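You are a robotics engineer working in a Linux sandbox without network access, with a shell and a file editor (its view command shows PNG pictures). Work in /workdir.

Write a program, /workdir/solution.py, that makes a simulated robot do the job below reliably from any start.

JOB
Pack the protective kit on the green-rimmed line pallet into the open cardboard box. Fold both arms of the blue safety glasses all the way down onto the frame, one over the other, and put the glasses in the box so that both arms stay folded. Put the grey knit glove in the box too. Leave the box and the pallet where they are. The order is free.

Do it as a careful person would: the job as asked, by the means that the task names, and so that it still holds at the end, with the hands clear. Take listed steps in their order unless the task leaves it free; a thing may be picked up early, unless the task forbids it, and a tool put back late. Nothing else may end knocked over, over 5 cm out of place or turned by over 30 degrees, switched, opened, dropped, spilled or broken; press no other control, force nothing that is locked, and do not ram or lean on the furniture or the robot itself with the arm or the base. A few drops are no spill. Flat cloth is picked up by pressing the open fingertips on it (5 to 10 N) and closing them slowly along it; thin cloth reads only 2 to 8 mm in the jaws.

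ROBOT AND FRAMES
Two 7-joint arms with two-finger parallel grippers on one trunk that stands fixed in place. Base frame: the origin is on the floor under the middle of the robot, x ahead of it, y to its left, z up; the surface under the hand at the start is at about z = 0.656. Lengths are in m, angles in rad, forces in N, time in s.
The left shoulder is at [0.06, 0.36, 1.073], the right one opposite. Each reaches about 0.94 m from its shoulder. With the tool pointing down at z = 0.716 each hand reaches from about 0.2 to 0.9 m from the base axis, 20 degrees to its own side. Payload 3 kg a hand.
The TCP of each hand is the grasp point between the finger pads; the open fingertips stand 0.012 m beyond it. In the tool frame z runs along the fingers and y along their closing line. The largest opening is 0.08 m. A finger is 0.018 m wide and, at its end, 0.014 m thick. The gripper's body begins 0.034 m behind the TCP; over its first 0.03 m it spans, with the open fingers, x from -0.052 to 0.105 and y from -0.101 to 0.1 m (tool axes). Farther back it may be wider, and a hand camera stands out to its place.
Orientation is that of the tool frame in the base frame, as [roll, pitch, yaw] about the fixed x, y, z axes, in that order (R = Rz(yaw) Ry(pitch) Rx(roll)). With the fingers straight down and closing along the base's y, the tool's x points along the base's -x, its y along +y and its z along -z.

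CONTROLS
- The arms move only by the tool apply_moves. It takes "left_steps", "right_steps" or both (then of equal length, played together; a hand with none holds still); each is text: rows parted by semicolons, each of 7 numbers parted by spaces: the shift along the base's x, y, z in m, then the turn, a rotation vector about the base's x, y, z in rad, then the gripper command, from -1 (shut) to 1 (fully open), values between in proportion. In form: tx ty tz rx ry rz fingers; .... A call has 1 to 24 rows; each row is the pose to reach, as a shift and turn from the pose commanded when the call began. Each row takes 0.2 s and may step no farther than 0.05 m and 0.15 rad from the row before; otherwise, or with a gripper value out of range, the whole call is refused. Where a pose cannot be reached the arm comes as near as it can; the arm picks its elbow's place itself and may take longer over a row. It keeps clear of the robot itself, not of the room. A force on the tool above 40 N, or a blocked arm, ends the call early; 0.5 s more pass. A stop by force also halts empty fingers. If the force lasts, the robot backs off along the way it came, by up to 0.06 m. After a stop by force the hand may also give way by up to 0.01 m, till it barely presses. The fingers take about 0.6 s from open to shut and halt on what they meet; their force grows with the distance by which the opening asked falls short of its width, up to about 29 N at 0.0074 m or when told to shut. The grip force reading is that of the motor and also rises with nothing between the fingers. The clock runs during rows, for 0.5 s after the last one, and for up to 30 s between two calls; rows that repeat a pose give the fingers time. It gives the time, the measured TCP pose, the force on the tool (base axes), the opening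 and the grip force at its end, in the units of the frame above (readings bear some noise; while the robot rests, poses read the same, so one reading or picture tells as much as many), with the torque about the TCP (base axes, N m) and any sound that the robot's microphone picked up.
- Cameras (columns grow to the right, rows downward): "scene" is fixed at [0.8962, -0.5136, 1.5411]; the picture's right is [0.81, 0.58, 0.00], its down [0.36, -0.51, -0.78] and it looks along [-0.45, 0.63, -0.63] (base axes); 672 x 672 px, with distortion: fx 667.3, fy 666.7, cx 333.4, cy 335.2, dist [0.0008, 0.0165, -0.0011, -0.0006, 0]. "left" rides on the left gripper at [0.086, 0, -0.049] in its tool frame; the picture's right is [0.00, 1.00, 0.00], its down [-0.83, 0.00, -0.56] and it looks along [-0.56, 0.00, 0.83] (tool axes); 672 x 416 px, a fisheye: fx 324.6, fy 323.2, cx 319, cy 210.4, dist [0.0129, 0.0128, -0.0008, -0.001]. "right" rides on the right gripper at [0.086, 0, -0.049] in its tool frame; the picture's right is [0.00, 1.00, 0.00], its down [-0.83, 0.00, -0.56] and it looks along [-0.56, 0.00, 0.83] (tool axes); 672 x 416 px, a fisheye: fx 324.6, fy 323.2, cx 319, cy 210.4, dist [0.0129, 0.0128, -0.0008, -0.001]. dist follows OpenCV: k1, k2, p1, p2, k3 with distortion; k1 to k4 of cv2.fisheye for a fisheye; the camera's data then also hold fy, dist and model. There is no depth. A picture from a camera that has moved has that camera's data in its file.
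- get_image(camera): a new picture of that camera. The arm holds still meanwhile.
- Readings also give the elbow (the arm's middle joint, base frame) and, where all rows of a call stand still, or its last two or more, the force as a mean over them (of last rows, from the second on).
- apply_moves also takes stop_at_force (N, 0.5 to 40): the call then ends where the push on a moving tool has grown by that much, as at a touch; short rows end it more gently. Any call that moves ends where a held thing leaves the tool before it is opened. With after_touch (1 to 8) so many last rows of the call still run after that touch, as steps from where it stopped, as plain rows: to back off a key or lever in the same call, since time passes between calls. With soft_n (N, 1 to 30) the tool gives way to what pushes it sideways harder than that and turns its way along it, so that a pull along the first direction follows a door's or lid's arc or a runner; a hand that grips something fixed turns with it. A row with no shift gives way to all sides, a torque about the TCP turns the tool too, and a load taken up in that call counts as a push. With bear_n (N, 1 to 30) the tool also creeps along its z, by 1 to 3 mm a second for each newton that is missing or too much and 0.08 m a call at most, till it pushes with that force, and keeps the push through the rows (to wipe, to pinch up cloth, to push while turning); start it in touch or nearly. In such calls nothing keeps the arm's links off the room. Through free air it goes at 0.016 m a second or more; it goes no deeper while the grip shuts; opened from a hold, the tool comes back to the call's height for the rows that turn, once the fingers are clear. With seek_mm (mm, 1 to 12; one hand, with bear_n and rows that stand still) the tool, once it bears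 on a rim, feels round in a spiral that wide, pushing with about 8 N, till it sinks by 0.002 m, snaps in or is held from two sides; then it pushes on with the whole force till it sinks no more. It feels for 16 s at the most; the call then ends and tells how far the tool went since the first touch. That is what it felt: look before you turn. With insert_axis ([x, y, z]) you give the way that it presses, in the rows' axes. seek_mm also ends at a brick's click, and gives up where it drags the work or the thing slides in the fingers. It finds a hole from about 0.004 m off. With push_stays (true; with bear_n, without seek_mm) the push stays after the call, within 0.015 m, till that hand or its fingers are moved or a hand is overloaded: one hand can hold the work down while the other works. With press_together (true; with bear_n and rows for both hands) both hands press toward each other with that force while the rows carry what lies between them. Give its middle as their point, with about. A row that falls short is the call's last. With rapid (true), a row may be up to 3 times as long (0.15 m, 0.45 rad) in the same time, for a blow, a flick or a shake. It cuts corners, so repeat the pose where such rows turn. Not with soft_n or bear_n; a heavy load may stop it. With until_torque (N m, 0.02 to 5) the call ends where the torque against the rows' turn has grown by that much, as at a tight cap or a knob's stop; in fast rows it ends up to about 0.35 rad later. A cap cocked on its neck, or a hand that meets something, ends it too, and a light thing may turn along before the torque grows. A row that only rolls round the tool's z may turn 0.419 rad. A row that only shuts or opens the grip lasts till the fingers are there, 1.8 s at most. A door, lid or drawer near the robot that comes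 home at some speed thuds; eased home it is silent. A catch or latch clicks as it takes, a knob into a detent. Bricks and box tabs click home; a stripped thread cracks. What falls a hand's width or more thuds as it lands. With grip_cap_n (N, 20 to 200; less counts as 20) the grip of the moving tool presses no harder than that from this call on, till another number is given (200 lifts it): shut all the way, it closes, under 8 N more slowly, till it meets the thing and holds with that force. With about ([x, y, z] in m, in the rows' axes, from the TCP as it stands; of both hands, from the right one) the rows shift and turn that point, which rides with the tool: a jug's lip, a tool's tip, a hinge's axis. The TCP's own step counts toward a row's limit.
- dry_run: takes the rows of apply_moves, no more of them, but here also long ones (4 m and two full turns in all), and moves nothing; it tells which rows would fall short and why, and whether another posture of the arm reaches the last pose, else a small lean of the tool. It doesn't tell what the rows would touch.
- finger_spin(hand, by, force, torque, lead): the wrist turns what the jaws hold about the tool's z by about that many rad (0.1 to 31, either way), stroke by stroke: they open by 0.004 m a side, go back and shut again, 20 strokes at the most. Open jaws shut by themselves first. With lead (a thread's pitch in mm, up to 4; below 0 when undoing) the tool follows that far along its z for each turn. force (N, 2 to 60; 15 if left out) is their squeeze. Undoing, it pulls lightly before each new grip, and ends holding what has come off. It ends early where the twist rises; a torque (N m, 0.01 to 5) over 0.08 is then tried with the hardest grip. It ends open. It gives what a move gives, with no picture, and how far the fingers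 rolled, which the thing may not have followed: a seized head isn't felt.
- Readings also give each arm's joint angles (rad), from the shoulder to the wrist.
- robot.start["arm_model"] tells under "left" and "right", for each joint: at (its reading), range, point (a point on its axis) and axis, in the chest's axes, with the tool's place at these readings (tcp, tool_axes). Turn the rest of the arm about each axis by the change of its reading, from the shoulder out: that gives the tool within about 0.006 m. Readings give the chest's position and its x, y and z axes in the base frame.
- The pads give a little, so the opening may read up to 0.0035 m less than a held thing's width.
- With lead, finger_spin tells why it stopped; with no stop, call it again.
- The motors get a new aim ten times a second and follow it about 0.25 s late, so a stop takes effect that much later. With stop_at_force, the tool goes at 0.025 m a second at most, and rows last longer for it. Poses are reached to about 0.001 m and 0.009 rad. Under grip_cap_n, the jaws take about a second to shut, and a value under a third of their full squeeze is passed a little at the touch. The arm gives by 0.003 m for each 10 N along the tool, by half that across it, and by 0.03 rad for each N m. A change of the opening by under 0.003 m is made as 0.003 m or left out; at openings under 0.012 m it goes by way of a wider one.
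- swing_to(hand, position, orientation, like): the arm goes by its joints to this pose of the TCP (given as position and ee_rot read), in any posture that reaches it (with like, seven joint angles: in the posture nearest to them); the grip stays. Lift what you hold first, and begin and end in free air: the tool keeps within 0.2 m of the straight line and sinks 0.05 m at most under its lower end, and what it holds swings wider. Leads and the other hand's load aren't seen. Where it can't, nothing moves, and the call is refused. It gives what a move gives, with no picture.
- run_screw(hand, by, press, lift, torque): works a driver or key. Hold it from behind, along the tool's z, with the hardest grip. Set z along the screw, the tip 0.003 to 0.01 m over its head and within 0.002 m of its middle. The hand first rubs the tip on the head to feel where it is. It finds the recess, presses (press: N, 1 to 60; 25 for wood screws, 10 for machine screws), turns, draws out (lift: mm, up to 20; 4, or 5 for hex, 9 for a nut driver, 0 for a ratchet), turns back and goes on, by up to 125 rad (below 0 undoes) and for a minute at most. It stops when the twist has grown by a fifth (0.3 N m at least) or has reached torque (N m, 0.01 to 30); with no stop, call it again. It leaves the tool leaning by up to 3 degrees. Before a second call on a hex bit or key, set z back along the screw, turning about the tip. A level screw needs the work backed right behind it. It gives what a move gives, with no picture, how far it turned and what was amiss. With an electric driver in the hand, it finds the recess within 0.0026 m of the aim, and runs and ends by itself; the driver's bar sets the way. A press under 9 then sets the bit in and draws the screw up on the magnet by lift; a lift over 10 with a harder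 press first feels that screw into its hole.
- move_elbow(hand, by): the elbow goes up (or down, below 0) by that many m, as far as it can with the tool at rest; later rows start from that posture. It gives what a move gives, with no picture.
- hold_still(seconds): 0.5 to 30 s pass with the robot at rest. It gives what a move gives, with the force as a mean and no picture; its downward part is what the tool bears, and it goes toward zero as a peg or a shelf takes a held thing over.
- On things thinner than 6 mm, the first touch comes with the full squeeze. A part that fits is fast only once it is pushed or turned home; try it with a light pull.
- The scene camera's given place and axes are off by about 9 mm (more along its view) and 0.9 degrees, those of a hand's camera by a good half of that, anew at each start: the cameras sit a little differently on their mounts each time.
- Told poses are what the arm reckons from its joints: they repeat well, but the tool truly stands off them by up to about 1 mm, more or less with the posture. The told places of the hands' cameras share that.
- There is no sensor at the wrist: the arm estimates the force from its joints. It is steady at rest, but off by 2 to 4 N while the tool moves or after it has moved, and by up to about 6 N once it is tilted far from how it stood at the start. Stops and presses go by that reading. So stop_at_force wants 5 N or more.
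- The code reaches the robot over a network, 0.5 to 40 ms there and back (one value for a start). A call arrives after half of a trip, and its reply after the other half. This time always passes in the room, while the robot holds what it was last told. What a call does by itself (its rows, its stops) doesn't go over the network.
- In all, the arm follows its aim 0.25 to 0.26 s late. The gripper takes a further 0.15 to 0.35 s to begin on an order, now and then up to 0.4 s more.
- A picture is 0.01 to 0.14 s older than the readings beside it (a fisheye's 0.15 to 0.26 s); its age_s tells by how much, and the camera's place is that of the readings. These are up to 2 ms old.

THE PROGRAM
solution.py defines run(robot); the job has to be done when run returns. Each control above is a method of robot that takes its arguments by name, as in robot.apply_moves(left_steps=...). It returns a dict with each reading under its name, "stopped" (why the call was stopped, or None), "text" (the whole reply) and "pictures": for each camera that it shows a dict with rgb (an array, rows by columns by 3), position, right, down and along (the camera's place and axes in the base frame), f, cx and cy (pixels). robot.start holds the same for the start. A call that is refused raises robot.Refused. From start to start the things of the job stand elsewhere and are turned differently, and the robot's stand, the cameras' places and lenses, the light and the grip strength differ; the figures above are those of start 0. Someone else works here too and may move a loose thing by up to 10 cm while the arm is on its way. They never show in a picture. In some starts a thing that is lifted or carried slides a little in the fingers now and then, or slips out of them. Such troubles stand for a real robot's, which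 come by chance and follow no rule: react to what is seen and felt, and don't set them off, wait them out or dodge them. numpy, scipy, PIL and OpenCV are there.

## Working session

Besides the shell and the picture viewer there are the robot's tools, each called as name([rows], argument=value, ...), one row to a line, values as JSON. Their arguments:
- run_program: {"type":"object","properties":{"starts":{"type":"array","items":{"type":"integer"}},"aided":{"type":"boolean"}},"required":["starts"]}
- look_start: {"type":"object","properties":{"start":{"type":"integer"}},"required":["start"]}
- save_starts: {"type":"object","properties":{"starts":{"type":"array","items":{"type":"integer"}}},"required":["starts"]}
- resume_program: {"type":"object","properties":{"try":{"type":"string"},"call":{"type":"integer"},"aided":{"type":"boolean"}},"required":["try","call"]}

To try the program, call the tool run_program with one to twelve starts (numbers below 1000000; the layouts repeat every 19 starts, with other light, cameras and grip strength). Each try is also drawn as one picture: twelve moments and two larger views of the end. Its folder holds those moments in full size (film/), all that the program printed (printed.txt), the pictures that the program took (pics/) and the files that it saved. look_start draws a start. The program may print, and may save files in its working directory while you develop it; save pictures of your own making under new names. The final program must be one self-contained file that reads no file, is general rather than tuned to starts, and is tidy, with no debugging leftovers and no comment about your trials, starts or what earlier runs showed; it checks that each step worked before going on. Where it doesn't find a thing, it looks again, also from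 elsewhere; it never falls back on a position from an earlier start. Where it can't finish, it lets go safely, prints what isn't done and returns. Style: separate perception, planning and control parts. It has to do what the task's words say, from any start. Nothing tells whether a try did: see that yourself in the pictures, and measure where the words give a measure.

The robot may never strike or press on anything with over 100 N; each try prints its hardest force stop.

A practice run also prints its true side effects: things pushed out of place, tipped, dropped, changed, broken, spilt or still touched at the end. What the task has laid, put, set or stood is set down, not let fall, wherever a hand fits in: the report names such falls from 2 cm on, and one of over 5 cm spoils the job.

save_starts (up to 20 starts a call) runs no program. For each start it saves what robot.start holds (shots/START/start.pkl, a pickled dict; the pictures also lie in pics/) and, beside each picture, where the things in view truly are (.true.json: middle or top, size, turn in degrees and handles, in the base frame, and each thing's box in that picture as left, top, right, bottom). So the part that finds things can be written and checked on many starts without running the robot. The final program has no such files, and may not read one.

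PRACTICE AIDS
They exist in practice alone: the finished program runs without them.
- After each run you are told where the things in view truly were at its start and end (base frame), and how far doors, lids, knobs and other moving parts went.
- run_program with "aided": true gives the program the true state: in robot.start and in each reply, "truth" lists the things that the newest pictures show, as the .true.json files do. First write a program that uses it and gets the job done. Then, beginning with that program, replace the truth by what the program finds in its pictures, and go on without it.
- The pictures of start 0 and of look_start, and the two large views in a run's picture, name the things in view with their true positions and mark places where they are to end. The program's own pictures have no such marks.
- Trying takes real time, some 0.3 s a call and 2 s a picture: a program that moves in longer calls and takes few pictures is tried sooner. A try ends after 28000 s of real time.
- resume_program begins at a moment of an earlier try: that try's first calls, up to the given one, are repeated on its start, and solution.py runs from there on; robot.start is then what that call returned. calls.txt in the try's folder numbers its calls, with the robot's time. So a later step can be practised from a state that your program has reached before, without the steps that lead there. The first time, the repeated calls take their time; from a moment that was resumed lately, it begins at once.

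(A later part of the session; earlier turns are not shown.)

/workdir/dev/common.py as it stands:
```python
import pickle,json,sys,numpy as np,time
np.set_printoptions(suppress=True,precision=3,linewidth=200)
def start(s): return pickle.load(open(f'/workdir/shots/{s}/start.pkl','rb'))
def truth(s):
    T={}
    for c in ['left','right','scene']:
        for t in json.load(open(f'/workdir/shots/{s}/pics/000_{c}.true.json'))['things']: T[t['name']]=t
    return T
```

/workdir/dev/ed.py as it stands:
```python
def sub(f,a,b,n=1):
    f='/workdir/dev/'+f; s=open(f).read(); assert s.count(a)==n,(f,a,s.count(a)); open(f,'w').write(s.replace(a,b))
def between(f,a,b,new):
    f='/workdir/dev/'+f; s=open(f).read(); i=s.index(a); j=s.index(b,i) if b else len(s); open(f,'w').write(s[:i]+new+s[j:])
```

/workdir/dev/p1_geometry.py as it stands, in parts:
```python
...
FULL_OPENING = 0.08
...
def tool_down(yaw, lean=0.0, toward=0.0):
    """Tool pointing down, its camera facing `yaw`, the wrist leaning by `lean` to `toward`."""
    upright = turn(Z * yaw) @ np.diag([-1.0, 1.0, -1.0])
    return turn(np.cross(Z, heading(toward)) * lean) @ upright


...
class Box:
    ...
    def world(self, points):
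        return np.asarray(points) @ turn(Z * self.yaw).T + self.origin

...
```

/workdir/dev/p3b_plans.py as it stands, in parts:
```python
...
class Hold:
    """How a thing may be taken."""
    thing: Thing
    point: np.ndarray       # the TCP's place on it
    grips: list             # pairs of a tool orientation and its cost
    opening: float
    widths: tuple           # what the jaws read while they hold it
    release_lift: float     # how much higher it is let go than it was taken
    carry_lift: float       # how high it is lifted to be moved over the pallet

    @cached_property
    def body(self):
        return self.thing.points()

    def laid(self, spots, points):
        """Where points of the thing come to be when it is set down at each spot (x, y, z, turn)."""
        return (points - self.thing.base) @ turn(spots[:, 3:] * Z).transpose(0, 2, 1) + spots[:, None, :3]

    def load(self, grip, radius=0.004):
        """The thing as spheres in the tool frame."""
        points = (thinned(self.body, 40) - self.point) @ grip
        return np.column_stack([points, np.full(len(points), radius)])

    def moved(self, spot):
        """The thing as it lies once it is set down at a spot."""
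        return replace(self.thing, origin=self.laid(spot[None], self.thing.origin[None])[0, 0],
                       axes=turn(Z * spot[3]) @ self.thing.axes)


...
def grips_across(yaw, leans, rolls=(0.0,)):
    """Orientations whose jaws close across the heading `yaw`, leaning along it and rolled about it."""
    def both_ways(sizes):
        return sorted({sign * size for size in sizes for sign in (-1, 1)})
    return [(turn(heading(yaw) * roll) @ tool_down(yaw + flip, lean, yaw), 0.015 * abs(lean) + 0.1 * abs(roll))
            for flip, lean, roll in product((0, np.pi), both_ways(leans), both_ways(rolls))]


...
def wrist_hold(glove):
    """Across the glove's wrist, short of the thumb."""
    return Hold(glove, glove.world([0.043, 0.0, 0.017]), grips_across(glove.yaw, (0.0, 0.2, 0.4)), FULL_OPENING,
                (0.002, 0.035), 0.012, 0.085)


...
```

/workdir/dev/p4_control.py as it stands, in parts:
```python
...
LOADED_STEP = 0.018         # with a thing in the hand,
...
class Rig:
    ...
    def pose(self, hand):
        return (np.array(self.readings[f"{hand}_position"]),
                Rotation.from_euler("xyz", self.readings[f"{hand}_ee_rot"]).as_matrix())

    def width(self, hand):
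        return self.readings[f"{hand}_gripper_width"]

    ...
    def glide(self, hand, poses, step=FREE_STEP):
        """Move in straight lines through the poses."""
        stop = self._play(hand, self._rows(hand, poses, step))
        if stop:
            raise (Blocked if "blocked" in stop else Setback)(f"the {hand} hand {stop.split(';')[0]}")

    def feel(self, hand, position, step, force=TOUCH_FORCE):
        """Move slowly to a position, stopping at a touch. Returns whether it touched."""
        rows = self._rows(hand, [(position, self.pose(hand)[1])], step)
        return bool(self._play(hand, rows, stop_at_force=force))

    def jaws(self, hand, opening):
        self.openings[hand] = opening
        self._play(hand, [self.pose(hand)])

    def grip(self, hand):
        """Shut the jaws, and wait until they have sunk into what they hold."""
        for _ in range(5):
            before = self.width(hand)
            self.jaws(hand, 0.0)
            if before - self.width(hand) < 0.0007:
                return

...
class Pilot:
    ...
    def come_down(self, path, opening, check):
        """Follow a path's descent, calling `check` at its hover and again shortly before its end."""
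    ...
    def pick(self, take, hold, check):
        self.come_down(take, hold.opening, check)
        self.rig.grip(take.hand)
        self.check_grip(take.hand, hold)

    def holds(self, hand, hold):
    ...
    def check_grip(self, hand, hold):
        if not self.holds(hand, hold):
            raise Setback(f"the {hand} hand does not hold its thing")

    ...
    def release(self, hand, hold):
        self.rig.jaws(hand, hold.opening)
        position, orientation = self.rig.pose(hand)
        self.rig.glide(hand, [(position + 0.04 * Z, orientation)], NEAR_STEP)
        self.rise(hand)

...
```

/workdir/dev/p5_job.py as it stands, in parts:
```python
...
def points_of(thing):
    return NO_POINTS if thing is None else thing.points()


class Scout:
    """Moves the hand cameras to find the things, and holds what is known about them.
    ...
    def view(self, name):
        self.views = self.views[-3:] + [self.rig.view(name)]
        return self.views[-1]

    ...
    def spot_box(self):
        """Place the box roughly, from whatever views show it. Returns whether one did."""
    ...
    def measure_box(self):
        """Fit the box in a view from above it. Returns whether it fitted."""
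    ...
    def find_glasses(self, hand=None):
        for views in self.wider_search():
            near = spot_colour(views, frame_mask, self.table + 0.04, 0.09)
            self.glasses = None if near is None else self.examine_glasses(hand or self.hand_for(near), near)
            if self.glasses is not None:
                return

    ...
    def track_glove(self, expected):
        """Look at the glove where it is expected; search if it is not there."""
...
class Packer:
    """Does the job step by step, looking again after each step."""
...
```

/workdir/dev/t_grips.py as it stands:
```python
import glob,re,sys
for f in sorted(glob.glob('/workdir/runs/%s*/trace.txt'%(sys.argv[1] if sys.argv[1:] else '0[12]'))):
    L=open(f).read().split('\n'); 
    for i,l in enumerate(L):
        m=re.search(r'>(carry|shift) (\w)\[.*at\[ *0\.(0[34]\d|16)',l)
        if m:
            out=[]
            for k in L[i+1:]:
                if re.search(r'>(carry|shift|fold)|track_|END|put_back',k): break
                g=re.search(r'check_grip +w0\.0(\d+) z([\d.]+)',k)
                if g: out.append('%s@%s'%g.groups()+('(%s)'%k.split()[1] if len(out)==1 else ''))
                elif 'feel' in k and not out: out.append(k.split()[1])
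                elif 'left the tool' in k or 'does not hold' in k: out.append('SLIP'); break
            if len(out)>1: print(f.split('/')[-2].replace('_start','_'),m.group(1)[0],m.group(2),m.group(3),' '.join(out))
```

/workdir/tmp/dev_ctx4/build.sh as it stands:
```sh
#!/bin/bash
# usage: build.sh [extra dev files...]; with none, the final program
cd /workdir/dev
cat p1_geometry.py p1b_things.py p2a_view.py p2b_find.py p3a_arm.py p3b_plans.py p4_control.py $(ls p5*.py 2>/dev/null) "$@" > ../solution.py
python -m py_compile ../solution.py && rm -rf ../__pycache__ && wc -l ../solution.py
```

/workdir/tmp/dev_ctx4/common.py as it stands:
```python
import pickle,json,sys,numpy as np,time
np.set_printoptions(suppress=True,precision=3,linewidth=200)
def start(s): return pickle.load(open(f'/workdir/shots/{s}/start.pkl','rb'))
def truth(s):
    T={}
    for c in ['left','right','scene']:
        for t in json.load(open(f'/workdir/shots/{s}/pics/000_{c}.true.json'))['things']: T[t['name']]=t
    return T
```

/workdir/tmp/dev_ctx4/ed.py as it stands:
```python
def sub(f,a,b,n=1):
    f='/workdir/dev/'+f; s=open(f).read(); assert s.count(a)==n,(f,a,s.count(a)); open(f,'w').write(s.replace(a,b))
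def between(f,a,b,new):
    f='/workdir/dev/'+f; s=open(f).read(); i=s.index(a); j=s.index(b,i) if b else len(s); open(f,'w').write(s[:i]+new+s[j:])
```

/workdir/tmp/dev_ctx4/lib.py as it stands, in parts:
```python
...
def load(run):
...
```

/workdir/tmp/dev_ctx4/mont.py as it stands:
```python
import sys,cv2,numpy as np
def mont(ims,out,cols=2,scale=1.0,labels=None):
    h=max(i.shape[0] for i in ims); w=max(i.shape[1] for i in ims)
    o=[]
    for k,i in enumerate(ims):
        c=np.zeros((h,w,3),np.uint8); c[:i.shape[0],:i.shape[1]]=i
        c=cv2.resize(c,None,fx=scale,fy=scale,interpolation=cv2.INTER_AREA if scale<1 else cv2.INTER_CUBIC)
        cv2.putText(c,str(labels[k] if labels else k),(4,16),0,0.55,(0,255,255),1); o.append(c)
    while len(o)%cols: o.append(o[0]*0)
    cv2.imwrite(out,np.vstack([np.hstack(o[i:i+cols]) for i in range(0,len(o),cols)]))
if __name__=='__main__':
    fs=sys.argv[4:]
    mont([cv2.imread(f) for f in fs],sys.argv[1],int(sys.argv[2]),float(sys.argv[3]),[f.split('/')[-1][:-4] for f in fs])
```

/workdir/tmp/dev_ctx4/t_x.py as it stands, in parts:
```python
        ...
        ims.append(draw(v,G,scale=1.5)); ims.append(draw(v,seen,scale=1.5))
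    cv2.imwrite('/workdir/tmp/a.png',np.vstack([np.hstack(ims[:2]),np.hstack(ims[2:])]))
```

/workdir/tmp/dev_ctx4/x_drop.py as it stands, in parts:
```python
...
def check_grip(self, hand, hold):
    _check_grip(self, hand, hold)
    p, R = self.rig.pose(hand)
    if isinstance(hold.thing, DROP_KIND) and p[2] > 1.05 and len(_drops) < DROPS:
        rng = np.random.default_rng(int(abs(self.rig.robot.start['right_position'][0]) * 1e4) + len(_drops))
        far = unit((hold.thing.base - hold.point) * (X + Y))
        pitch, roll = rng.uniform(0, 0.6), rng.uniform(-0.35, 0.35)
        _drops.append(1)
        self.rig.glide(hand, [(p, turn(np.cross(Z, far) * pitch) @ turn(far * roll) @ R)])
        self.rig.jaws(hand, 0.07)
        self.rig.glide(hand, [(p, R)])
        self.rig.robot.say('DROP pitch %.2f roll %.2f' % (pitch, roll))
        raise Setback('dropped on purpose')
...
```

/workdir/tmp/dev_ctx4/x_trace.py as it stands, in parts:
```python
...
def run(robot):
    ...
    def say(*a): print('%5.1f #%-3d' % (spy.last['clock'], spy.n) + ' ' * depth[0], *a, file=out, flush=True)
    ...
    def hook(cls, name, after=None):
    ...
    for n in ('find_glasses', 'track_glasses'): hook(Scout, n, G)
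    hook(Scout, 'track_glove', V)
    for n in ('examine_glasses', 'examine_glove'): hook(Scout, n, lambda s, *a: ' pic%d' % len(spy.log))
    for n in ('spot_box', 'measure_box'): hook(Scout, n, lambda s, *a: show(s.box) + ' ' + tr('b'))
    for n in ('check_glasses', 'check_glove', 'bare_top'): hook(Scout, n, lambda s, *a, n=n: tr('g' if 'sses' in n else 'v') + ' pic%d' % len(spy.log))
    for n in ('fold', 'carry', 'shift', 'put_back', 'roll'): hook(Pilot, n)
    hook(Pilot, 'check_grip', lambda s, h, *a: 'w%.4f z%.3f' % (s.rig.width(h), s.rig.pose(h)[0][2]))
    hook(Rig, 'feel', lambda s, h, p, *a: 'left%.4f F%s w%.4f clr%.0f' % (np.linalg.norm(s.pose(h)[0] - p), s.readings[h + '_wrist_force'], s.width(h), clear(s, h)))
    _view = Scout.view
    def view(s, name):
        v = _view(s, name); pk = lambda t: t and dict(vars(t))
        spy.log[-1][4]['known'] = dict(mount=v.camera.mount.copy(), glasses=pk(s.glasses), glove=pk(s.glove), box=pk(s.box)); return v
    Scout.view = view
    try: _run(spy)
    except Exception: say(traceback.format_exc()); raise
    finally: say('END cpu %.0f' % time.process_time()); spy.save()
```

```bash
cd /workdir/dev && cp /workdir/tmp/dev_ctx4/p3b_plans.py /workdir/tmp/dev_ctx4/p5_job.py . && cat > x_grip.py <<'E'


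# ---------------- dev only: compare grips on the glove ----------------
TRIALS = eval(open('/workdir/dev/trials.txt').read()) if False else TRIALS_HERE
def run(robot):
    P = Packer(robot); s, pl, pi, rig = P.scout, P.planner, P.pilot, P.rig
    s.spot_box(); s.find_glasses('right'); s.measure_box()
    for k, (a, w, mode) in enumerate(TRIALS):
        s.track_glove(s.glove)
        g = s.glove
        if g is None: break
        hold = Hold(g, g.world([a, 0.0, w]), [gr for gr in grips_across(g.yaw, (0.0, 0.2))], FULL_OPENING, (0.0015, 0.035), 0.012, 0.085)
        takes = pl.takes('right', hold, points_of(s.glasses))
        if not takes: robot.say('no take', a, w); continue
        take = takes[0]
        pi.come_down(take, hold.opening, lambda h: None)
        R = take.orientations[-1]; ws = []
        if 'touch' in mode:
            t = rig.feel('right', hold.point - 0.008 * Z, 0.001, 6.0); z = rig.pose('right')[0][2]; ws.append('touch%d z%.4f' % (t, z - s.table))
            rig.glide('right', [(rig.pose('right')[0] + 0.001 * Z, R)])
        if 'slow' in mode:
            for o in (0.06, 0.045, 0.03, 0.02, 0.012): rig.jaws('right', o)
        for _ in range(3):
            rig.jaws('right', 0.0); ws.append('%.1f' % (rig.width('right') * 1e3))
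        F = rig.readings['right_finger_force']
        rig.view('right')
        p = rig.pose('right')[0]
        try:
            rig.glide('right', [(p + 0.13 * Z, R)], LOADED_STEP); ws.append('| %.1f' % (rig.width('right') * 1e3))
            rig.view('right')
            rig.glide('right', [(p + 0.13 * Z + d, R) for d in (-.04 * Y, 0 * Y, -.04 * X, 0 * X, -.04 * Z, 0 * Z)], 0.04); ws.append('%.1f' % (rig.width('right') * 1e3))
            rig.view('scene')
            rig.glide('right', [(p + 0.015 * Z, R)], LOADED_STEP); ws.append('%.1f' % (rig.width('right') * 1e3))
        except Setback as e: ws.append('SLIP')
        print(k, a, w, mode, 'lean%.1f cam%+.0f' % (np.arccos(-R[2, 2]), R[:, 0] @ g.axes[:, 0]), ' '.join(ws), 'F%.0f' % F)
        pi.release('right', hold)
E
cat > mk_grip.sh <<'E'
#!/bin/bash
cd /workdir/dev; echo "TRIALS_HERE = $1" > /workdir/tmp/x_tr.py; ./build.sh x_log.py /workdir/tmp/x_tr.py x_grip.py x_trace.py
E
chmod +x mk_grip.sh; ./mk_grip.sh "[(.043,.017,''),(.043,.0135,''),(.043,.017,'slow'),(.030,.017,''),(.030,.0135,''),(.043,.017,'touch'),(.020,.0135,''),(.050,.0135,''),(.043,.021,''),(.043,.017,'')]"
```

```text
1963 ../solution.py
```

run_program(starts=[67,43])

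```text
start 67: the program ran to its end; ended at 406 s after 250 calls; force stops 0; side effects: none; picture: runs/023_start67/film.png
truly, at the start (base frame, m): glasses left arm middle [0.52, -0.118, 0.82], turned to 0.0 degrees (shut 0.0, open 88.0); glasses right arm middle [0.517, -0.262, 0.82], turned to 0.0 degrees (shut 0.0, open 88.0); safety glasses middle [0.504, -0.189, 0.74], turned -94.0 degrees; open carton top [0.648, 0.109, 0.726], turned -7.0 degrees; knit glove middle [0.688, -0.203, 0.733]; open cardboard box middle [0.65, 0.106, 0.84], turned -7.0 degrees
truly, at the end (base frame, m): glasses left arm middle [0.521, -0.118, 0.82], turned to 0.0 degrees (shut 0.0, open 88.0); glasses right arm middle [0.518, -0.262, 0.82], turned to 0.0 degrees (shut 0.0, open 88.0); safety glasses middle [0.504, -0.188, 0.74], turned -94.0 degrees; open carton top [0.648, 0.11, 0.726], turned -7.0 degrees; knit glove middle [0.702, -0.185, 0.733]; open cardboard box middle [0.649, 0.107, 0.84], turned -7.0 degrees; first pallet turntable middle [0.645, -0.009, 0.708], turned to 0.1 degrees (shut 0.0, open 360.0); line pallet middle [0.645, -0.009, 0.672], turned 0.0 degrees; second core drill carriage lock middle [0.554, 0.808, 1.094], turned to 0.0 degrees (shut 0.0, open 180.0); split pin middle [0.375, -0.26, 0.721], turned 20.0 degrees
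truly, parts that move: glasses left arm turns from 0 (shut) to 88 (open) degrees: 0 at the start, 0 to 0 on the way, 0 at the end; glasses right arm turns from 0 (shut) to 88 (open) degrees: 0 at the start, 0 to 0 on the way, 0 at the end; second core drill carriage lock turns from 0 (shut) to 180 (open) degrees: 0 at the start, 0 to 0 on the way, 0 at the end; first pallet turntable turns from 0 (shut) to 360 (open) degrees: 0 at the start, 0 to 0.1 on the way, 0.1 at the end; conveyor roller turns from 0 (shut) to 360 (open) degrees: 0 at the start, 0 to 0 on the way, 0 at the end; conveyor roller turns from 0 (shut) to 360 (open) degrees: 0 at the start, 0 to 0 on the way, 0 at the end; conveyor roller turns from 0 (shut) to 360 (open) degrees: 0 at the start, 0 to 0 on the way, 0 at the end; conveyor roller turns from 0 (shut) to 360 (open) degrees: 0 at the start, 0 to 0 on the way, 0 at the end
0 0.043 0.017  lean0.0 cam+1 14.0 14.0 14.0 | 14.0 6.8 6.8 F36
1 0.043 0.0135  lean0.2 cam-1 7.9 7.9 7.9 | 7.9 7.9 7.9 F14
solution.py:1901: RuntimeWarning: invalid value encountered in arccos
  print(k, a, w, mode, 'lean%.1f cam%+.0f' % (np.arccos(-R[2, 2]), R[:, 0] @ g.axes[:, 0]), ' '.join(ws), 'F%.0f' % F)
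2 0.043 0.017 slow leannan cam+1 14.0 14.0 14.0 | 7.2 6.8 6.8 F35
3 0.03 0.017  lean0.2 cam+1 7.6 7.6 7.6 | 7.6 7.6 7.6 F22
4 0.03 0.0135  lean0.0 cam+1 6.5 6.5 6.5 | 6.5 6.5 6.5 F18
5 0.043 0.017 touch lean0.0 cam+1 touch1 z0.0125 14.4 14.4 14.4 | 14.4 14.4 14.4 F34
6 0.02 0.0135  lean0.2 cam+1 5.4 5.4 5.4 | 5.0 5.0 5.0 F25
7 0.05 0.0135  lean0.2 cam-1 6.1 6.1 6.1 | 6.1 6.1 6.1 F22
8 0.043 0.021  lean0.0 cam+1 13.0 13.0 13.0 SLIP F33
9 0.043 0.017  lean0.2 cam+1 7.6 7.6 7.6 | 7.6 7.6 7.6 F23

start 43: the program ran to its end; ended at 56 s after 59 calls; force stops 0; side effects: none; picture: runs/023_start43/film.png
truly, at the start (base frame, m): glasses left arm middle [0.622, -0.096, 0.82], turned to 0.0 degrees (shut 0.0, open 88.0); glasses right arm middle [0.485, -0.139, 0.82], turned to 0.0 degrees (shut 0.0, open 88.0); safety glasses middle [0.55, -0.103, 0.74], turned -166.0 degrees; open carton top [0.59, 0.152, 0.726], turned 168.0 degrees; knit glove middle [0.738, -0.153, 0.733]; open cardboard box middle [0.589, 0.155, 0.84], turned 168.0 degrees
truly, at the end (base frame, m): glasses left arm middle [0.622, -0.096, 0.82], turned to 0.0 degrees (shut 0.0, open 88.0); glasses right arm middle [0.485, -0.139, 0.82], turned to 0.0 degrees (shut 0.0, open 88.0); safety glasses middle [0.55, -0.103, 0.74], turned -166.0 degrees; open carton top [0.59, 0.152, 0.726], turned 168.0 degrees; knit glove middle [0.738, -0.153, 0.733]; open cardboard box middle [0.589, 0.155, 0.84], turned 168.0 degrees; first pallet turntable middle [0.695, 0.04, 0.708], turned to 0.0 degrees (shut 0.0, open 360.0); line pallet middle [0.695, 0.04, 0.672], turned 0.0 degrees; split pin middle [0.425, -0.21, 0.721], turned 20.0 degrees; conveyor roller middle [0.695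, -0.365, 0.637], turned to 0.0 degrees (shut 0.0, open 360.0)
truly, parts that move: glasses left arm turns from 0 (shut) to 88 (open) degrees: 0 at the start, 0 to 0 on the way, 0 at the end; glasses right arm turns from 0 (shut) to 88 (open) degrees: 0 at the start, 0 to 0 on the way, 0 at the end; first pallet turntable turns from 0 (shut) to 360 (open) degrees: 0 at the start, 0 to 0 on the way, 0 at the end; conveyor roller turns from 0 (shut) to 360 (open) degrees: 0 at the start, 0 to 0 on the way, 0 at the end; conveyor roller turns from 0 (shut) to 360 (open) degrees: 0 at the start, 0 to 0 on the way, 0 at the end; conveyor roller turns from 0 (shut) to 360 (open) degrees: 0 at the start, 0 to 0 on the way, 0 at the end; conveyor roller turns from 0 (shut) to 360 (open) degrees: 0 at the start, 0 to 0 on the way, 0 at the end
```

```bash
cd /workdir/dev && python - <<'E'
from lib import *
S,C,V=load('023_start67')
ims=[]
for i,v in enumerate(V):
    if v.name=='right' and v.r['right_gripper_width']<.03 or (v.name=='right' and v.r['right_position'][2]<.75):
        im=np.clip(255*(v.rgb/255)**.6,0,255).astype(np.uint8)[130:416,170:470,::-1].copy()
        cv2.putText(im,'%d w%.1f z%.3f'%(i,v.r['right_gripper_width']*1e3,v.r['right_position'][2]),(3,14),0,.5,(0,255,255),1); ims.append(im)
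mont(ims[:20],'/workdir/tmp/a.png',4); print(len(ims))
E
```

```text
19
```

View /workdir/tmp/a.png

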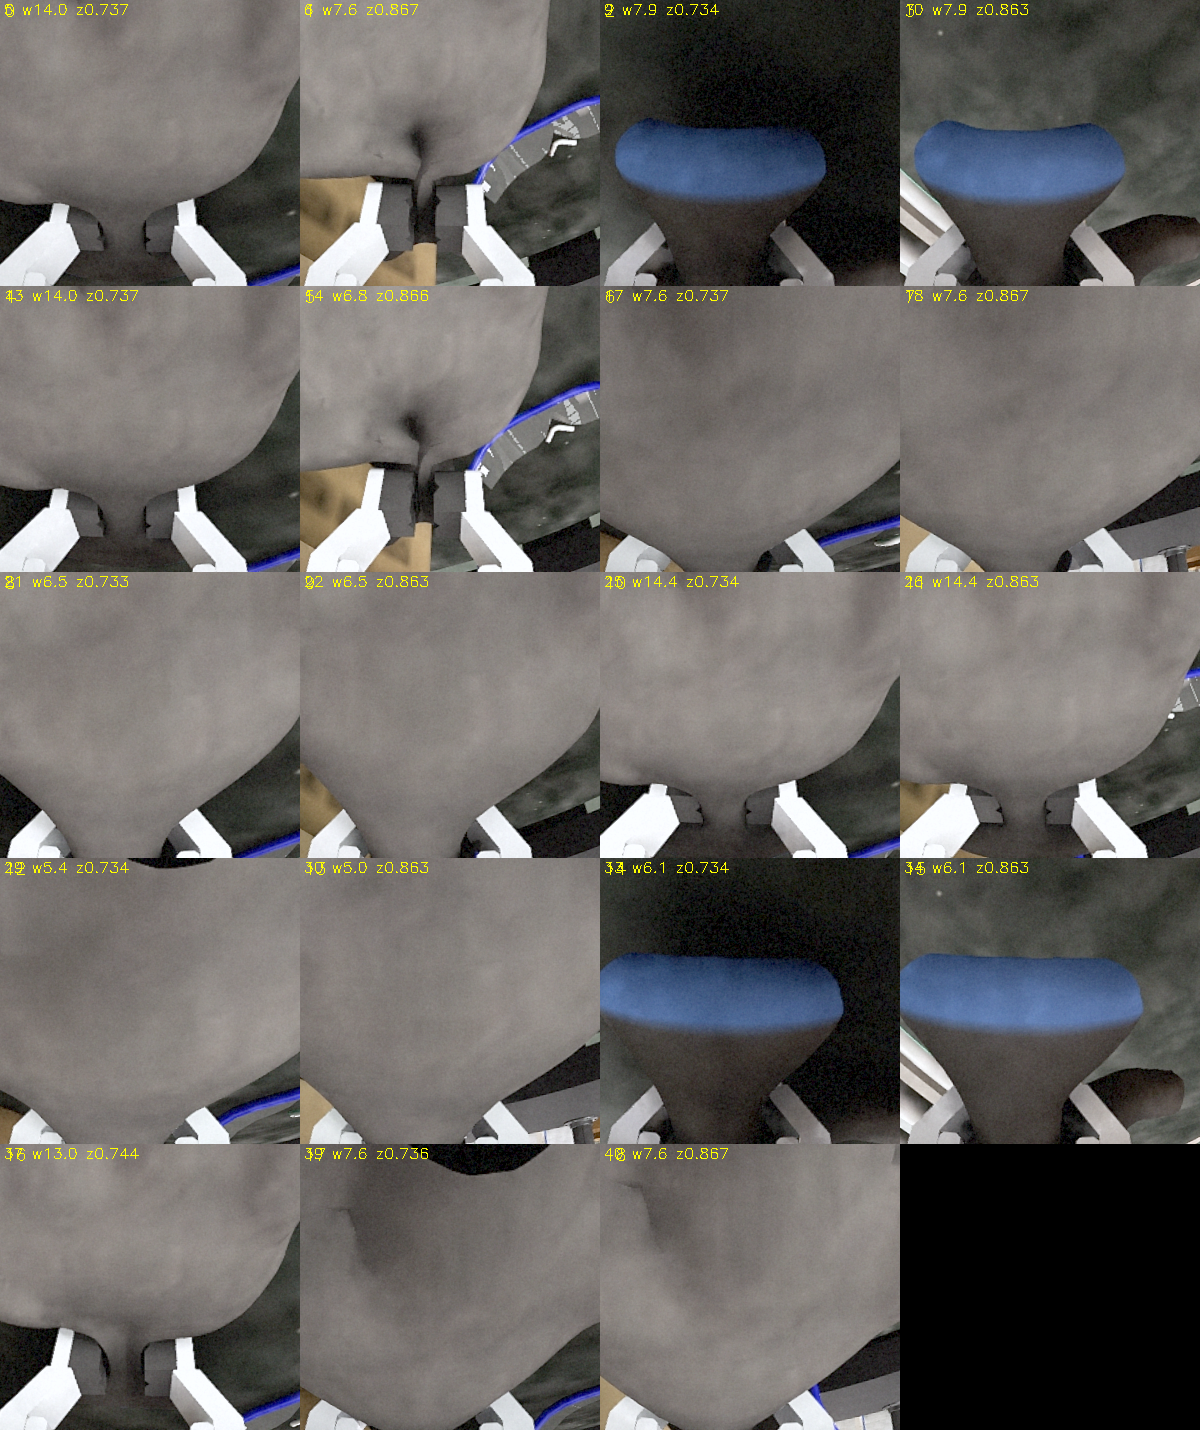

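```bash
cd /workdir/dev && python - <<'E'
from ed import *
sub('x_grip.py','for k, (a, w, mode) in enumerate(TRIALS):','for k, (a, w, lean, mode) in enumerate(TRIALS):')
sub('x_grip.py','[gr for gr in grips_across(g.yaw, (0.0, 0.2))]','[(tool_down(g.yaw + f, lean, g.yaw), 0.0) for f in (0, np.pi)]')
sub('x_grip.py',"print(k, a, w, mode, 'lean%.1f cam%+.0f' % (np.arccos(-R[2, 2]), R[:, 0] @ g.axes[:, 0]),","print(k, a, w, lean, mode, 'cam%+.0f' % (R[:, 0] @ g.axes[:, 0]),")
sub('x_grip.py','for _ in range(3):','for _ in range(2):')
sub('x_grip.py',"        rig.view('right')\n        p =","        p =")
sub('x_grip.py',"            rig.view('right')\n","")
sub('x_grip.py',"        pi.release('right', hold)","        pi.release('right', hold)")
E
./mk_grip.sh "[(a,w,l,'') for a,w,l in [(.030,.017,0),(.036,.0145,0),(.030,.0145,0),(.024,.017,0),(.036,.017,0),(.030,.016,-.3),(.030,.016,.3),(.024,.0145,0),(.030,.020,0),(.043,.016,-.3),(.043,.016,.3),(.024,.020,0)]]"
```

```text
1961 ../solution.py
```

run_program(starts=[67,66], aided=true)

```text
start 67: the program ran to its end; ended at 343 s after 193 calls; force stops 0; side effects: none; picture: runs/024_start67/film.png
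truly, at the start (base frame, m): glasses left arm middle [0.52, -0.118, 0.82], turned to 0.0 degrees (shut 0.0, open 88.0); glasses right arm middle [0.517, -0.262, 0.82], turned to 0.0 degrees (shut 0.0, open 88.0); safety glasses middle [0.504, -0.189, 0.74], turned -94.0 degrees; open carton top [0.648, 0.109, 0.726], turned -7.0 degrees; knit glove middle [0.688, -0.203, 0.733]; open cardboard box middle [0.65, 0.106, 0.84], turned -7.0 degrees
truly, at the end (base frame, m): glasses left arm middle [0.52, -0.118, 0.82], turned to 0.0 degrees (shut 0.0, open 88.0); glasses right arm middle [0.517, -0.262, 0.82], turned to 0.0 degrees (shut 0.0, open 88.0); safety glasses middle [0.504, -0.189, 0.74], turned -94.0 degrees; open carton top [0.648, 0.109, 0.726], turned -7.0 degrees; knit glove middle [0.686, -0.183, 0.733]; open cardboard box middle [0.65, 0.106, 0.84], turned -7.0 degrees; first pallet turntable middle [0.645, -0.01, 0.708], turned to 0.0 degrees (shut 0.0, open 360.0); second core drill carriage lock middle [0.554, 0.808, 1.094], turned to 0.0 degrees (shut 0.0, open 180.0); line pallet middle [0.645, -0.01, 0.672], turned 0.0 degrees; split pin middle [0.375, -0.26, 0.721], turned 20.0 degrees
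truly, parts that move: glasses left arm turns from 0 (shut) to 88 (open) degrees: 0 at the start, 0 to 0 on the way, 0 at the end; glasses right arm turns from 0 (shut) to 88 (open) degrees: 0 at the start, 0 to 0 on the way, 0 at the end; second core drill carriage lock turns from 0 (shut) to 180 (open) degrees: 0 at the start, 0 to 0 on the way, 0 at the end; first pallet turntable turns from 0 (shut) to 360 (open) degrees: 0 at the start, 0 to 0 on the way, 0 at the end; conveyor roller turns from 0 (shut) to 360 (open) degrees: 0 at the start, 0 to 0 on the way, 0 at the end; conveyor roller turns from 0 (shut) to 360 (open) degrees: 0 at the start, 0 to 0 on the way, 0 at the end; conveyor roller turns from 0 (shut) to 360 (open) degrees: 0 at the start, 0 to 0 on the way, 0 at the end; conveyor roller turns from 0 (shut) to 360 (open) degrees: 0 at the start, 0 to 0 on the way, 0 at the end
0 0.03 0.017 0  cam+1 6.8 6.8 | 6.8 6.8 6.8 F30
1 0.036 0.0145 0  cam+1 5.4 5.4 | 5.4 5.4 5.4 F27
2 0.03 0.0145 0  cam+1 7.6 7.6 | 7.6 7.6 7.6 F13
3 0.024 0.017 0  cam+1 7.2 7.2 | 7.2 7.2 7.2 F22
4 0.036 0.017 0  cam+1 7.2 7.2 | 7.2 7.2 7.2 F29
6 0.03 0.016 0.3  cam-1 6.8 6.8 | 6.8 6.8 6.8 F22
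7 0.024 0.0145 0  cam+1 6.5 6.5 | 6.5 6.5 6.5 F18
8 0.03 0.02 0  cam+1 13.3 13.3 | 5.8 5.8 5.8 F34
10 0.043 0.016 0.3  cam-1 7.2 7.2 | 7.2 7.2 7.2 F26

start 66: the program ran to its end; ended at 85 s after 79 calls; force stops 0; side effects: none; picture: runs/024_start66/film.png
truly, at the start (base frame, m): glasses left arm middle [0.571, -0.2, 0.82], turned to 0.0 degrees (shut 0.0, open 88.0); glasses right arm middle [0.451, -0.28, 0.82], turned to 0.0 degrees (shut 0.0, open 88.0); safety glasses middle [0.503, -0.227, 0.74], turned -150.0 degrees; open carton top [0.448, 0.129, 0.726], turned 3.0 degrees; knit glove middle [0.688, -0.153, 0.733]; open cardboard box middle [0.45, 0.126, 0.84], turned 3.0 degrees
truly, at the end (base frame, m): glasses left arm middle [0.571, -0.2, 0.82], turned to 0.0 degrees (shut 0.0, open 88.0); glasses right arm middle [0.451, -0.28, 0.82], turned to 0.0 degrees (shut 0.0, open 88.0); safety glasses middle [0.503, -0.227, 0.74], turned -150.0 degrees; open carton top [0.448, 0.129, 0.726], turned 3.0 degrees; knit glove middle [0.69, -0.152, 0.733]; open cardboard box middle [0.45, 0.126, 0.84], turned 3.0 degrees; first pallet turntable middle [0.645, 0.04, 0.708], turned to 0.0 degrees (shut 0.0, open 360.0); conveyor roller middle [0.645, -0.24, 0.637], turned to 0.0 degrees (shut 0.0, open 360.0); line pallet middle [0.645, 0.04, 0.672], turned 0.0 degrees; split pin middle [0.375, -0.21, 0.721], turned 20.0 degrees; conveyor roller middle [0.645, -0.365, 0.637], turned to 0.0 degrees (shut 0.0, open 360.0)
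truly, parts that move: glasses left arm turns from 0 (shut) to 88 (open) degrees: 0 at the start, 0 to 0 on the way, 0 at the end; glasses right arm turns from 0 (shut) to 88 (open) degrees: 0 at the start, 0 to 0 on the way, 0 at the end; conveyor roller turns from 0 (shut) to 360 (open) degrees: 0 at the start, 0 to 0 on the way, 0 at the end; conveyor roller turns from 0 (shut) to 360 (open) degrees: 0 at the start, 0 to 0 on the way, 0 at the end; first pallet turntable turns from 0 (shut) to 360 (open) degrees: 0 at the start, 0 to 0 on the way, 0 at the end; conveyor roller turns from 0 (shut) to 360 (open) degrees: 0 at the start, 0 to 0 on the way, 0 at the end; conveyor roller turns from 0 (shut) to 360 (open) degrees: 0 at the start, 0 to 0 on the way, 0 at the end; conveyor roller turns from 0 (shut) to 360 (open) degrees: 0 at the start, 0 to 0 on the way, 0 at the end
10 0.043 0.016 0.3  cam-1 15.9 15.8 | 7.8 7.6 7.7 F26
```

```bash
cd /workdir/dev && (cd /workdir && python dev/t_plan.py | sed 's/ fold .*| glasses/ G/; s/ t .*//' > tmp/pa.txt &) ; sleep 3; python - <<'E'
from ed import *
sub('p3b_plans.py','glove.world([0.043, 0.0, 0.017])','glove.world([0.033, 0.0, 0.0145])')
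E
cd /workdir && python dev/t_plan.py | sed 's/ fold .*| glasses/ G/; s/ t .*//' > tmp/pb.txt; sleep 5; paste -d'\n' tmp/pa.txt tmp/pb.txt
```

```text
 0 G l 17l 23L | glove l  2l  9
 0 G l 20l 13L | glove r  1r 10
 1 G l 20l  4L | glove FAIL SHIFT wr 14r 79 then l 20l  9
 1 G l 20l  2L | glove FAIL SHIFT wr  5r 80 then l 20l  8
 2 G r-15r 22R | glove r 20r 11
 2 G r-15r 22R | glove r 20r -3
 3 G l 17l-55L | glove FAIL SHIFT wr 20r 77 then l 20l-63
 3 G l 17l-126L | glove FAIL SHIFT wr 20r 77 then l 20l-99
 4 G r 17r 21L | glove r 14r  7
 4 G r 17r 23L | glove r  9r 10
 5 G r  2r -4R | glove FAIL SHIFT fr 20r 78 then l 20l  8
 5 G r  2r  0R | glove FAIL SHIFT fr 20r 78 then l 20l  6
 6 G l  2l  7R | glove FAIL SHIFT wr 10r 75 then l 20l  8
 6 G l  2l  6R | glove FAIL SHIFT wr  4r 69 then l 20l  5
 7 G l 16l 22L | glove r 14r 12
 7 G l 16l 24L | glove r  3r  9
 8 G r 17r 18L | glove r 20r  6
 8 G r 20r 22L | glove l  1l  8
 9 G l 17l 14L | glove r 11r  5
 9 G l 17l 11L | glove r  4r  6
10 G r  2r  2R | glove r 16r-36 SHIFT wr 19r 74 then l 20l  1
10 G r  2r 11R | glove l  3l -2
11 G l 13l 18L | glove r 20r  5
11 G l 13l 18L | glove r 16r  1
12 G l  2l 25R | glove l 20l  8
12 G l  2l 21R | glove l 20l  4
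13 G l 17l  1L | glove r 14r-10
13 G l 20l -8L | glove FAIL SHIFT wr  5r 79 then l 17l 18
14 G r 17r 19L | glove r 20r  6
14 G r 17r 17L | glove r 20r  2
15 G l  2l -2R | glove r  8r-98 SHIFT wr  8r 58 then l 18l  7
15 G l  2l -7R | glove FAIL SHIFT wr -1r 57 then l 20l -0
16 G l 17l 21L | glove l 20l 12
16 G l 17l 20L | glove l 20l 11
17 G l 17l 19L | glove l 20l  6
17 G l 17l 18L | glove l 20l  5
18 G l 17l -5L | glove FAIL SHIFT wr 14r 64 then l 17l 12
18 G l 17l -1L | glove FAIL SHIFT wr -2r 70 then l 17l  8
```

```bash
cd /workdir/dev && ./mk_grip.sh "[(a,w,l,'') for a,w,l in [(.036,.0145,0),(.040,.0145,0),(.044,.0145,0),(.036,.0145,.2),(.036,.0145,-.2),(.036,.0145,.4),(.040,.0145,.2),(.040,.0145,-.2),(.044,.0145,.4),(.032,.0145,0),(.036,.0165,0),(.036,.0145,0)]]"
```

```text
1961 ../solution.py
```

run_program(starts=[71,73,74], aided=true)

```text
start 71: the program ran to its end; ended at 184 s after 121 calls; force stops 0; side effects: none; picture: runs/025_start71/film.png
truly, at the start (base frame, m): glasses left arm middle [0.567, -0.255, 0.82], turned to 0.0 degrees (shut 0.0, open 88.0); glasses right arm middle [0.424, -0.269, 0.82], turned to 0.0 degrees (shut 0.0, open 88.0); safety glasses middle [0.495, -0.247, 0.74], turned -177.0 degrees; open carton top [0.482, 0.121, 0.726], turned -168.0 degrees; knit glove middle [0.688, -0.203, 0.733]; open cardboard box middle [0.479, 0.123, 0.84], turned -168.0 degrees
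truly, at the end (base frame, m): glasses left arm middle [0.567, -0.255, 0.82], turned to 0.0 degrees (shut 0.0, open 88.0); glasses right arm middle [0.424, -0.269, 0.82], turned to 0.0 degrees (shut 0.0, open 88.0); safety glasses middle [0.495, -0.246, 0.74], turned -177.0 degrees; open carton top [0.482, 0.121, 0.726], turned -168.0 degrees; knit glove middle [0.683, -0.201, 0.733]; open cardboard box middle [0.479, 0.123, 0.84], turned -168.0 degrees; first pallet turntable middle [0.645, -0.01, 0.708], turned to 0.0 degrees (shut 0.0, open 360.0); conveyor roller middle [0.645, -0.165, 0.637], turned to 0.4 degrees (shut 0.0, open 360.0); conveyor roller middle [0.645, -0.29, 0.637], turned to 0.4 degrees (shut 0.0, open 360.0); split pin middle [0.375, -0.26, 0.721], turned 20.0 degrees; conveyor roller middle [0.645, -0.04, 0.637], turned to 0.4 degrees (shut 0.0, open 360.0); conveyor roller middle [0.645, -0.415, 0.637], turned to 0.0 degrees (shut 0.0, open 360.0)
truly, parts that move: glasses left arm turns from 0 (shut) to 88 (open) degrees: 0 at the start, 0 to 0 on the way, 0 at the end; glasses right arm turns from 0 (shut) to 88 (open) degrees: 0 at the start, 0 to 0 on the way, 0 at the end; first pallet turntable turns from 0 (shut) to 360 (open) degrees: 0 at the start, 0 to 0 on the way, 0 at the end; conveyor roller turns from 0 (shut) to 360 (open) degrees: 0 at the start, 0 to 0.4 on the way, 0.4 at the end; conveyor roller turns from 0 (shut) to 360 (open) degrees: 0 at the start, 0 to 0.4 on the way, 0.4 at the end; conveyor roller turns from 0 (shut) to 360 (open) degrees: 0 at the start, 0 to 0 on the way, 0 at the end; second core drill carriage lock turns from 0 (shut) to 180 (open) degrees: 0 at the start, 0 to 0 on the way, 0 at the end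; conveyor roller turns from 0 (shut) to 360 (open) degrees: 0 at the start, 0 to 0.4 on the way, 0.4 at the end
3 0.036 0.0145 0.2  cam+1 7.7 7.7 | 7.4 7.4 7.4 F18
5 0.036 0.0145 0.4  cam-1 18.2 18.2 | 18.0 7.2 7.2 F20
6 0.04 0.0145 0.2  cam+1 7.9 7.9 | 7.9 7.9 7.9 F13
8 0.044 0.0145 0.4  cam-1 8.9 8.4 | 8.2 8.2 8.2 F16

start 73: the program ran to its end; ended at 343 s after 207 calls; force stops 0; side effects: none; picture: runs/025_start73/film.png
truly, at the start (base frame, m): glasses left arm middle [0.382, -0.093, 0.82], turned to 0.0 degrees (shut 0.0, open 88.0); glasses right arm middle [0.521, -0.054, 0.82], turned to 0.0 degrees (shut 0.0, open 88.0); safety glasses middle [0.455, -0.088, 0.74], turned 13.0 degrees; open carton top [0.507, 0.285, 0.726], turned -1.0 degrees; knit glove middle [0.688, -0.103, 0.733]; open cardboard box middle [0.509, 0.282, 0.84], turned -1.0 degrees
truly, at the end (base frame, m): glasses left arm middle [0.382, -0.093, 0.82], turned to 0.0 degrees (shut 0.0, open 88.0); glasses right arm middle [0.521, -0.054, 0.82], turned to 0.0 degrees (shut 0.0, open 88.0); safety glasses middle [0.455, -0.088, 0.74], turned 13.0 degrees; open carton top [0.507, 0.285, 0.726], turned -1.0 degrees; knit glove middle [0.673, -0.095, 0.733]; open cardboard box middle [0.509, 0.282, 0.84], turned -1.0 degrees; first pallet turntable middle [0.645, 0.09, 0.708], turned to 0.0 degrees (shut 0.0, open 360.0); conveyor roller middle [0.645, -0.065, 0.637], turned to 0.1 degrees (shut 0.0, open 360.0); split pin middle [0.375, -0.16, 0.721], turned 20.0 degrees; conveyor roller middle [0.645, 0.06, 0.637], turned to 0.1 degrees (shut 0.0, open 360.0); conveyor roller middle [0.645, -0.19, 0.637], turned to 0.1 degrees (shut 0.0,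 open 360.0)
truly, parts that move: glasses left arm turns from 0 (shut) to 88 (open) degrees: 0 at the start, 0 to 0 on the way, 0 at the end; glasses right arm turns from 0 (shut) to 88 (open) degrees: 0 at the start, 0 to 0 on the way, 0 at the end; first pallet turntable turns from 0 (shut) to 360 (open) degrees: 0 at the start, 0 to 0 on the way, 0 at the end; conveyor roller turns from 0 (shut) to 360 (open) degrees: 0 at the start, 0 to 0 on the way, 0 at the end; conveyor roller turns from 0 (shut) to 360 (open) degrees: 0 at the start, 0 to 0.1 on the way, 0.1 at the end; conveyor roller turns from 0 (shut) to 360 (open) degrees: 0 at the start, 0 to 0.1 on the way, 0.1 at the end; conveyor roller turns from 0 (shut) to 360 (open) degrees: 0 at the start, 0 to 0.1 on the way, 0.1 at the end; conveyor roller turns from 0 (shut) to 360 (open) degrees: 0 at the start, 0 to 0 on the way, 0 at the end
0 0.036 0.0145 0  cam-1 6.6 6.6 | 6.6 6.6 6.6 F19
1 0.04 0.0145 0  cam-1 8.4 7.2 | 6.9 6.9 6.9 F21
2 0.044 0.0145 0  cam-1 7.2 7.2 | 7.2 7.2 7.2 F20
3 0.036 0.0145 0.2  cam-1 7.8 7.8 | 7.5 7.5 7.5 F17
5 0.036 0.0145 0.4  cam-1 17.1 17.1 | 6.9 6.9 7.2 F23
6 0.04 0.0145 0.2  cam-1 7.2 7.2 | 7.2 7.2 7.2 F19
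8 0.044 0.0145 0.4  cam-1 7.2 6.9 | 6.9 6.9 6.9 F21
9 0.032 0.0145 0  cam-1 16.8 16.8 | 16.8 16.8 16.8 F23
10 0.036 0.0165 0  cam-1 8.4 8.4 | 8.4 8.4 8.4 F17
11 0.036 0.0145 0  cam-1 7.2 7.2 | 7.2 7.2 7.2 F16

start 74: the program ran to its end; ended at 375 s after 221 calls; force stops 0; side effects: none; picture: runs/025_start74/film.png
truly, at the start (base frame, m): glasses left arm middle [0.324, -0.058, 0.82], turned to 0.0 degrees (shut 0.0, open 88.0); glasses right arm middle [0.467, -0.04, 0.82], turned to 0.0 degrees (shut 0.0, open 88.0); safety glasses middle [0.396, -0.064, 0.74], turned 4.0 degrees; open carton top [0.661, 0.185, 0.726], turned -177.0 degrees; knit glove middle [0.688, -0.153, 0.733]; open cardboard box middle [0.659, 0.188, 0.84], turned -177.0 degrees
truly, at the end (base frame, m): glasses left arm middle [0.324, -0.057, 0.82], turned to 0.0 degrees (shut 0.0, open 88.0); glasses right arm middle [0.467, -0.04, 0.82], turned to 0.0 degrees (shut 0.0, open 88.0); safety glasses middle [0.396, -0.064, 0.74], turned 4.0 degrees; open carton top [0.661, 0.186, 0.726], turned -177.0 degrees; knit glove middle [0.674, -0.141, 0.733]; open cardboard box middle [0.659, 0.188, 0.84], turned -177.0 degrees; first pallet turntable middle [0.645, 0.041, 0.708], turned to 0.0 degrees (shut 0.0, open 360.0); line pallet middle [0.645, 0.041, 0.672], turned 0.0 degrees; split pin middle [0.375, -0.21, 0.721], turned 20.0 degrees; second core drill carriage lock middle [0.554, 0.858, 1.094], turned to 0.0 degrees (shut 0.0, open 180.0)
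truly, parts that move: glasses left arm turns from 0 (shut) to 88 (open) degrees: 0 at the start, 0 to 0 on the way, 0 at the end; glasses right arm turns from 0 (shut) to 88 (open) degrees: 0 at the start, 0 to 0 on the way, 0 at the end; second core drill carriage lock turns from 0 (shut) to 180 (open) degrees: 0 at the start, 0 to 0 on the way, 0 at the end; first pallet turntable turns from 0 (shut) to 360 (open) degrees: 0 at the start, 0 to 0 on the way, 0 at the end; conveyor roller turns from 0 (shut) to 360 (open) degrees: 0 at the start, 0 to 0 on the way, 0 at the end; conveyor roller turns from 0 (shut) to 360 (open) degrees: 0 at the start, 0 to 0 on the way, 0 at the end; conveyor roller turns from 0 (shut) to 360 (open) degrees: 0 at the start, 0 to 0 on the way, 0 at the end; conveyor roller turns from 0 (shut) to 360 (open) degrees: 0 at the start, 0 to 0 on the way, 0 at the end
0 0.036 0.0145 0  cam-1 7.2 7.2 | 7.2 7.2 7.2 F16
1 0.04 0.0145 0  cam-1 14.2 14.2 | 14.2 14.2 14.2 F36
2 0.044 0.0145 0  cam-1 6.0 6.0 | 6.0 6.0 6.0 F29
3 0.036 0.0145 0.2  cam-1 6.5 6.5 | 6.5 6.5 6.5 F20
5 0.036 0.0145 0.4  cam-1 13.7 13.7 | 5.8 5.8 5.8 F37
6 0.04 0.0145 0.2  cam-1 6.7 6.7 | 6.7 6.7 6.7 F19
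7 0.04 0.0145 -0.2  cam-1 13.2 13.2 | 13.2 7.2 7.2 F40
8 0.044 0.0145 0.4  cam-1 6.0 6.0 | 5.8 5.8 5.8 F28
9 0.032 0.0145 0  cam-1 13.4 13.2 | 13.2 13.2 13.2 F40
10 0.036 0.0165 0  cam-1 7.4 7.4 | 7.4 7.4 7.4 F20
11 0.036 0.0145 0  cam-1 6.5 6.2 | 6.2 6.2 6.2 F22
```

```bash
cd /workdir/dev && python - <<'E'
from ed import *
sub('p3b_plans.py','''    """Across the glove's wrist, short of the thumb."""
    return Hold(glove, glove.world([0.033, 0.0, 0.0145]), grips_across(glove.yaw, (0.0, 0.2, 0.4)), FULL_OPENING,
                (0.002, 0.035), 0.012, 0.085)''','''    """Low across the glove's wrist, short of the thumb. It is snug once the wrist arches up between the pads."""
    return Hold(glove, glove.world([0.040, 0.0, 0.0145]), grips_across(glove.yaw, (0.0, 0.2, 0.4)), FULL_OPENING,
                (0.002, 0.035), 0.012, 0.085, snug_width=0.011)''')
sub('p3b_plans.py','''    carry_lift: float       # how high it is lifted to be moved over the pallet
''','''    carry_lift: float       # how high it is lifted to be moved over the pallet
    snug_width: float = np.inf      # a soft thing that reads wider than this may be squeezed out
''')
sub('p4_control.py','''        self.come_down(take, hold.opening, check)
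        self.rig.grip(take.hand)
        self.check_grip(take.hand, hold)
''','''        """Grip a thing. If the grip is not snug, try again just beside it."""
        hand = take.hand
        self.come_down(take, hold.opening, check)
        self.rig.grip(hand)
        for aside in (-0.004, 0.004):
            if self.rig.width(hand) > hold.snug_width:
                self.rig.jaws(hand, hold.opening)
                self.rig.glide(hand, [(hold.point + aside * hold.thing.axes[:, 0], take.orientations[-1])])
                self.rig.grip(hand)
        self.check_grip(hand, hold)
''')
sub('x_trace.py',"    _view = Scout.view","    hook(Rig, 'grip', lambda s, h: 'w%.4f z%.4f' % (s.width(h), s.pose(h)[0][2]))\n    _view = Scout.view")
E
./build.sh x_log.py x_trace.py; cd /workdir;  python dev/t_plan.py | sed 's/ fold .*| glasses/ G/; s/ t .*//'
```

```text
1935 ../solution.py
 0 G l 17l 20L | glove l -0l  7
 1 G l 20l  1L | glove FAIL SHIFT wr  7r 80 then l 20l  6
 2 G r-15r 22R | glove r 20r 11
 3 G l 17l-134L | glove FAIL SHIFT wr 20r 77 then l 17l-111
 4 G r 17r 23L | glove r 12r  9
 5 G r  2r  0R | glove FAIL SHIFT fr 20r 78 then l 20l  0
 6 G l  2l  5R | glove FAIL SHIFT wr  7r 73 then l 20l  5
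 7 G l 16l 22L | glove r  7r 12
 8 G r 17r 16L | glove r 20r  3
 9 G l 17l 13L | glove r  7r  3
10 G r  2r  5R | glove r 15r-34 SHIFT wr 18r 72 then l 20l  0
11 G l 13l 18L | glove r 18r  5
12 G l  2l 25R | glove l 20l  8
13 G l 17l -1L | glove r  7r-12
14 G r 17r 21L | glove r 20r  3
15 G l  2l -4R | glove r  5r-100 SHIFT wr  5r 59 then l 19l  5
16 G l 17l 21L | glove l 20l 12
17 G l 17l 18L | glove l 20l  5
18 G l 17l -5L | glove FAIL SHIFT wr  1r 74 then l 14l -1
```

```bash
cd /workdir && sed -i 's/(0.002, 0.035), 0.012, 0.085, snug/(0.002, 0.035), 0.014, 0.085, snug/' dev/p3b_plans.py && python dev/t_plan.py 3 13 0 15 5| sed 's/ fold .*| glasses/ G/; s/ t .*//'
```

```text
 3 G l 17l-55L | glove FAIL SHIFT wr 20r 77 then l 20l-62
13 G l 17l -1L | glove r  7r-11
 0 G l 17l 20L | glove l -0l  7
15 G l  2l -4R | glove r  5r-99 SHIFT wr  5r 59 then l 19l  5
 5 G r  2r  0R | glove FAIL SHIFT fr 20r 78 then l 20l  1
```

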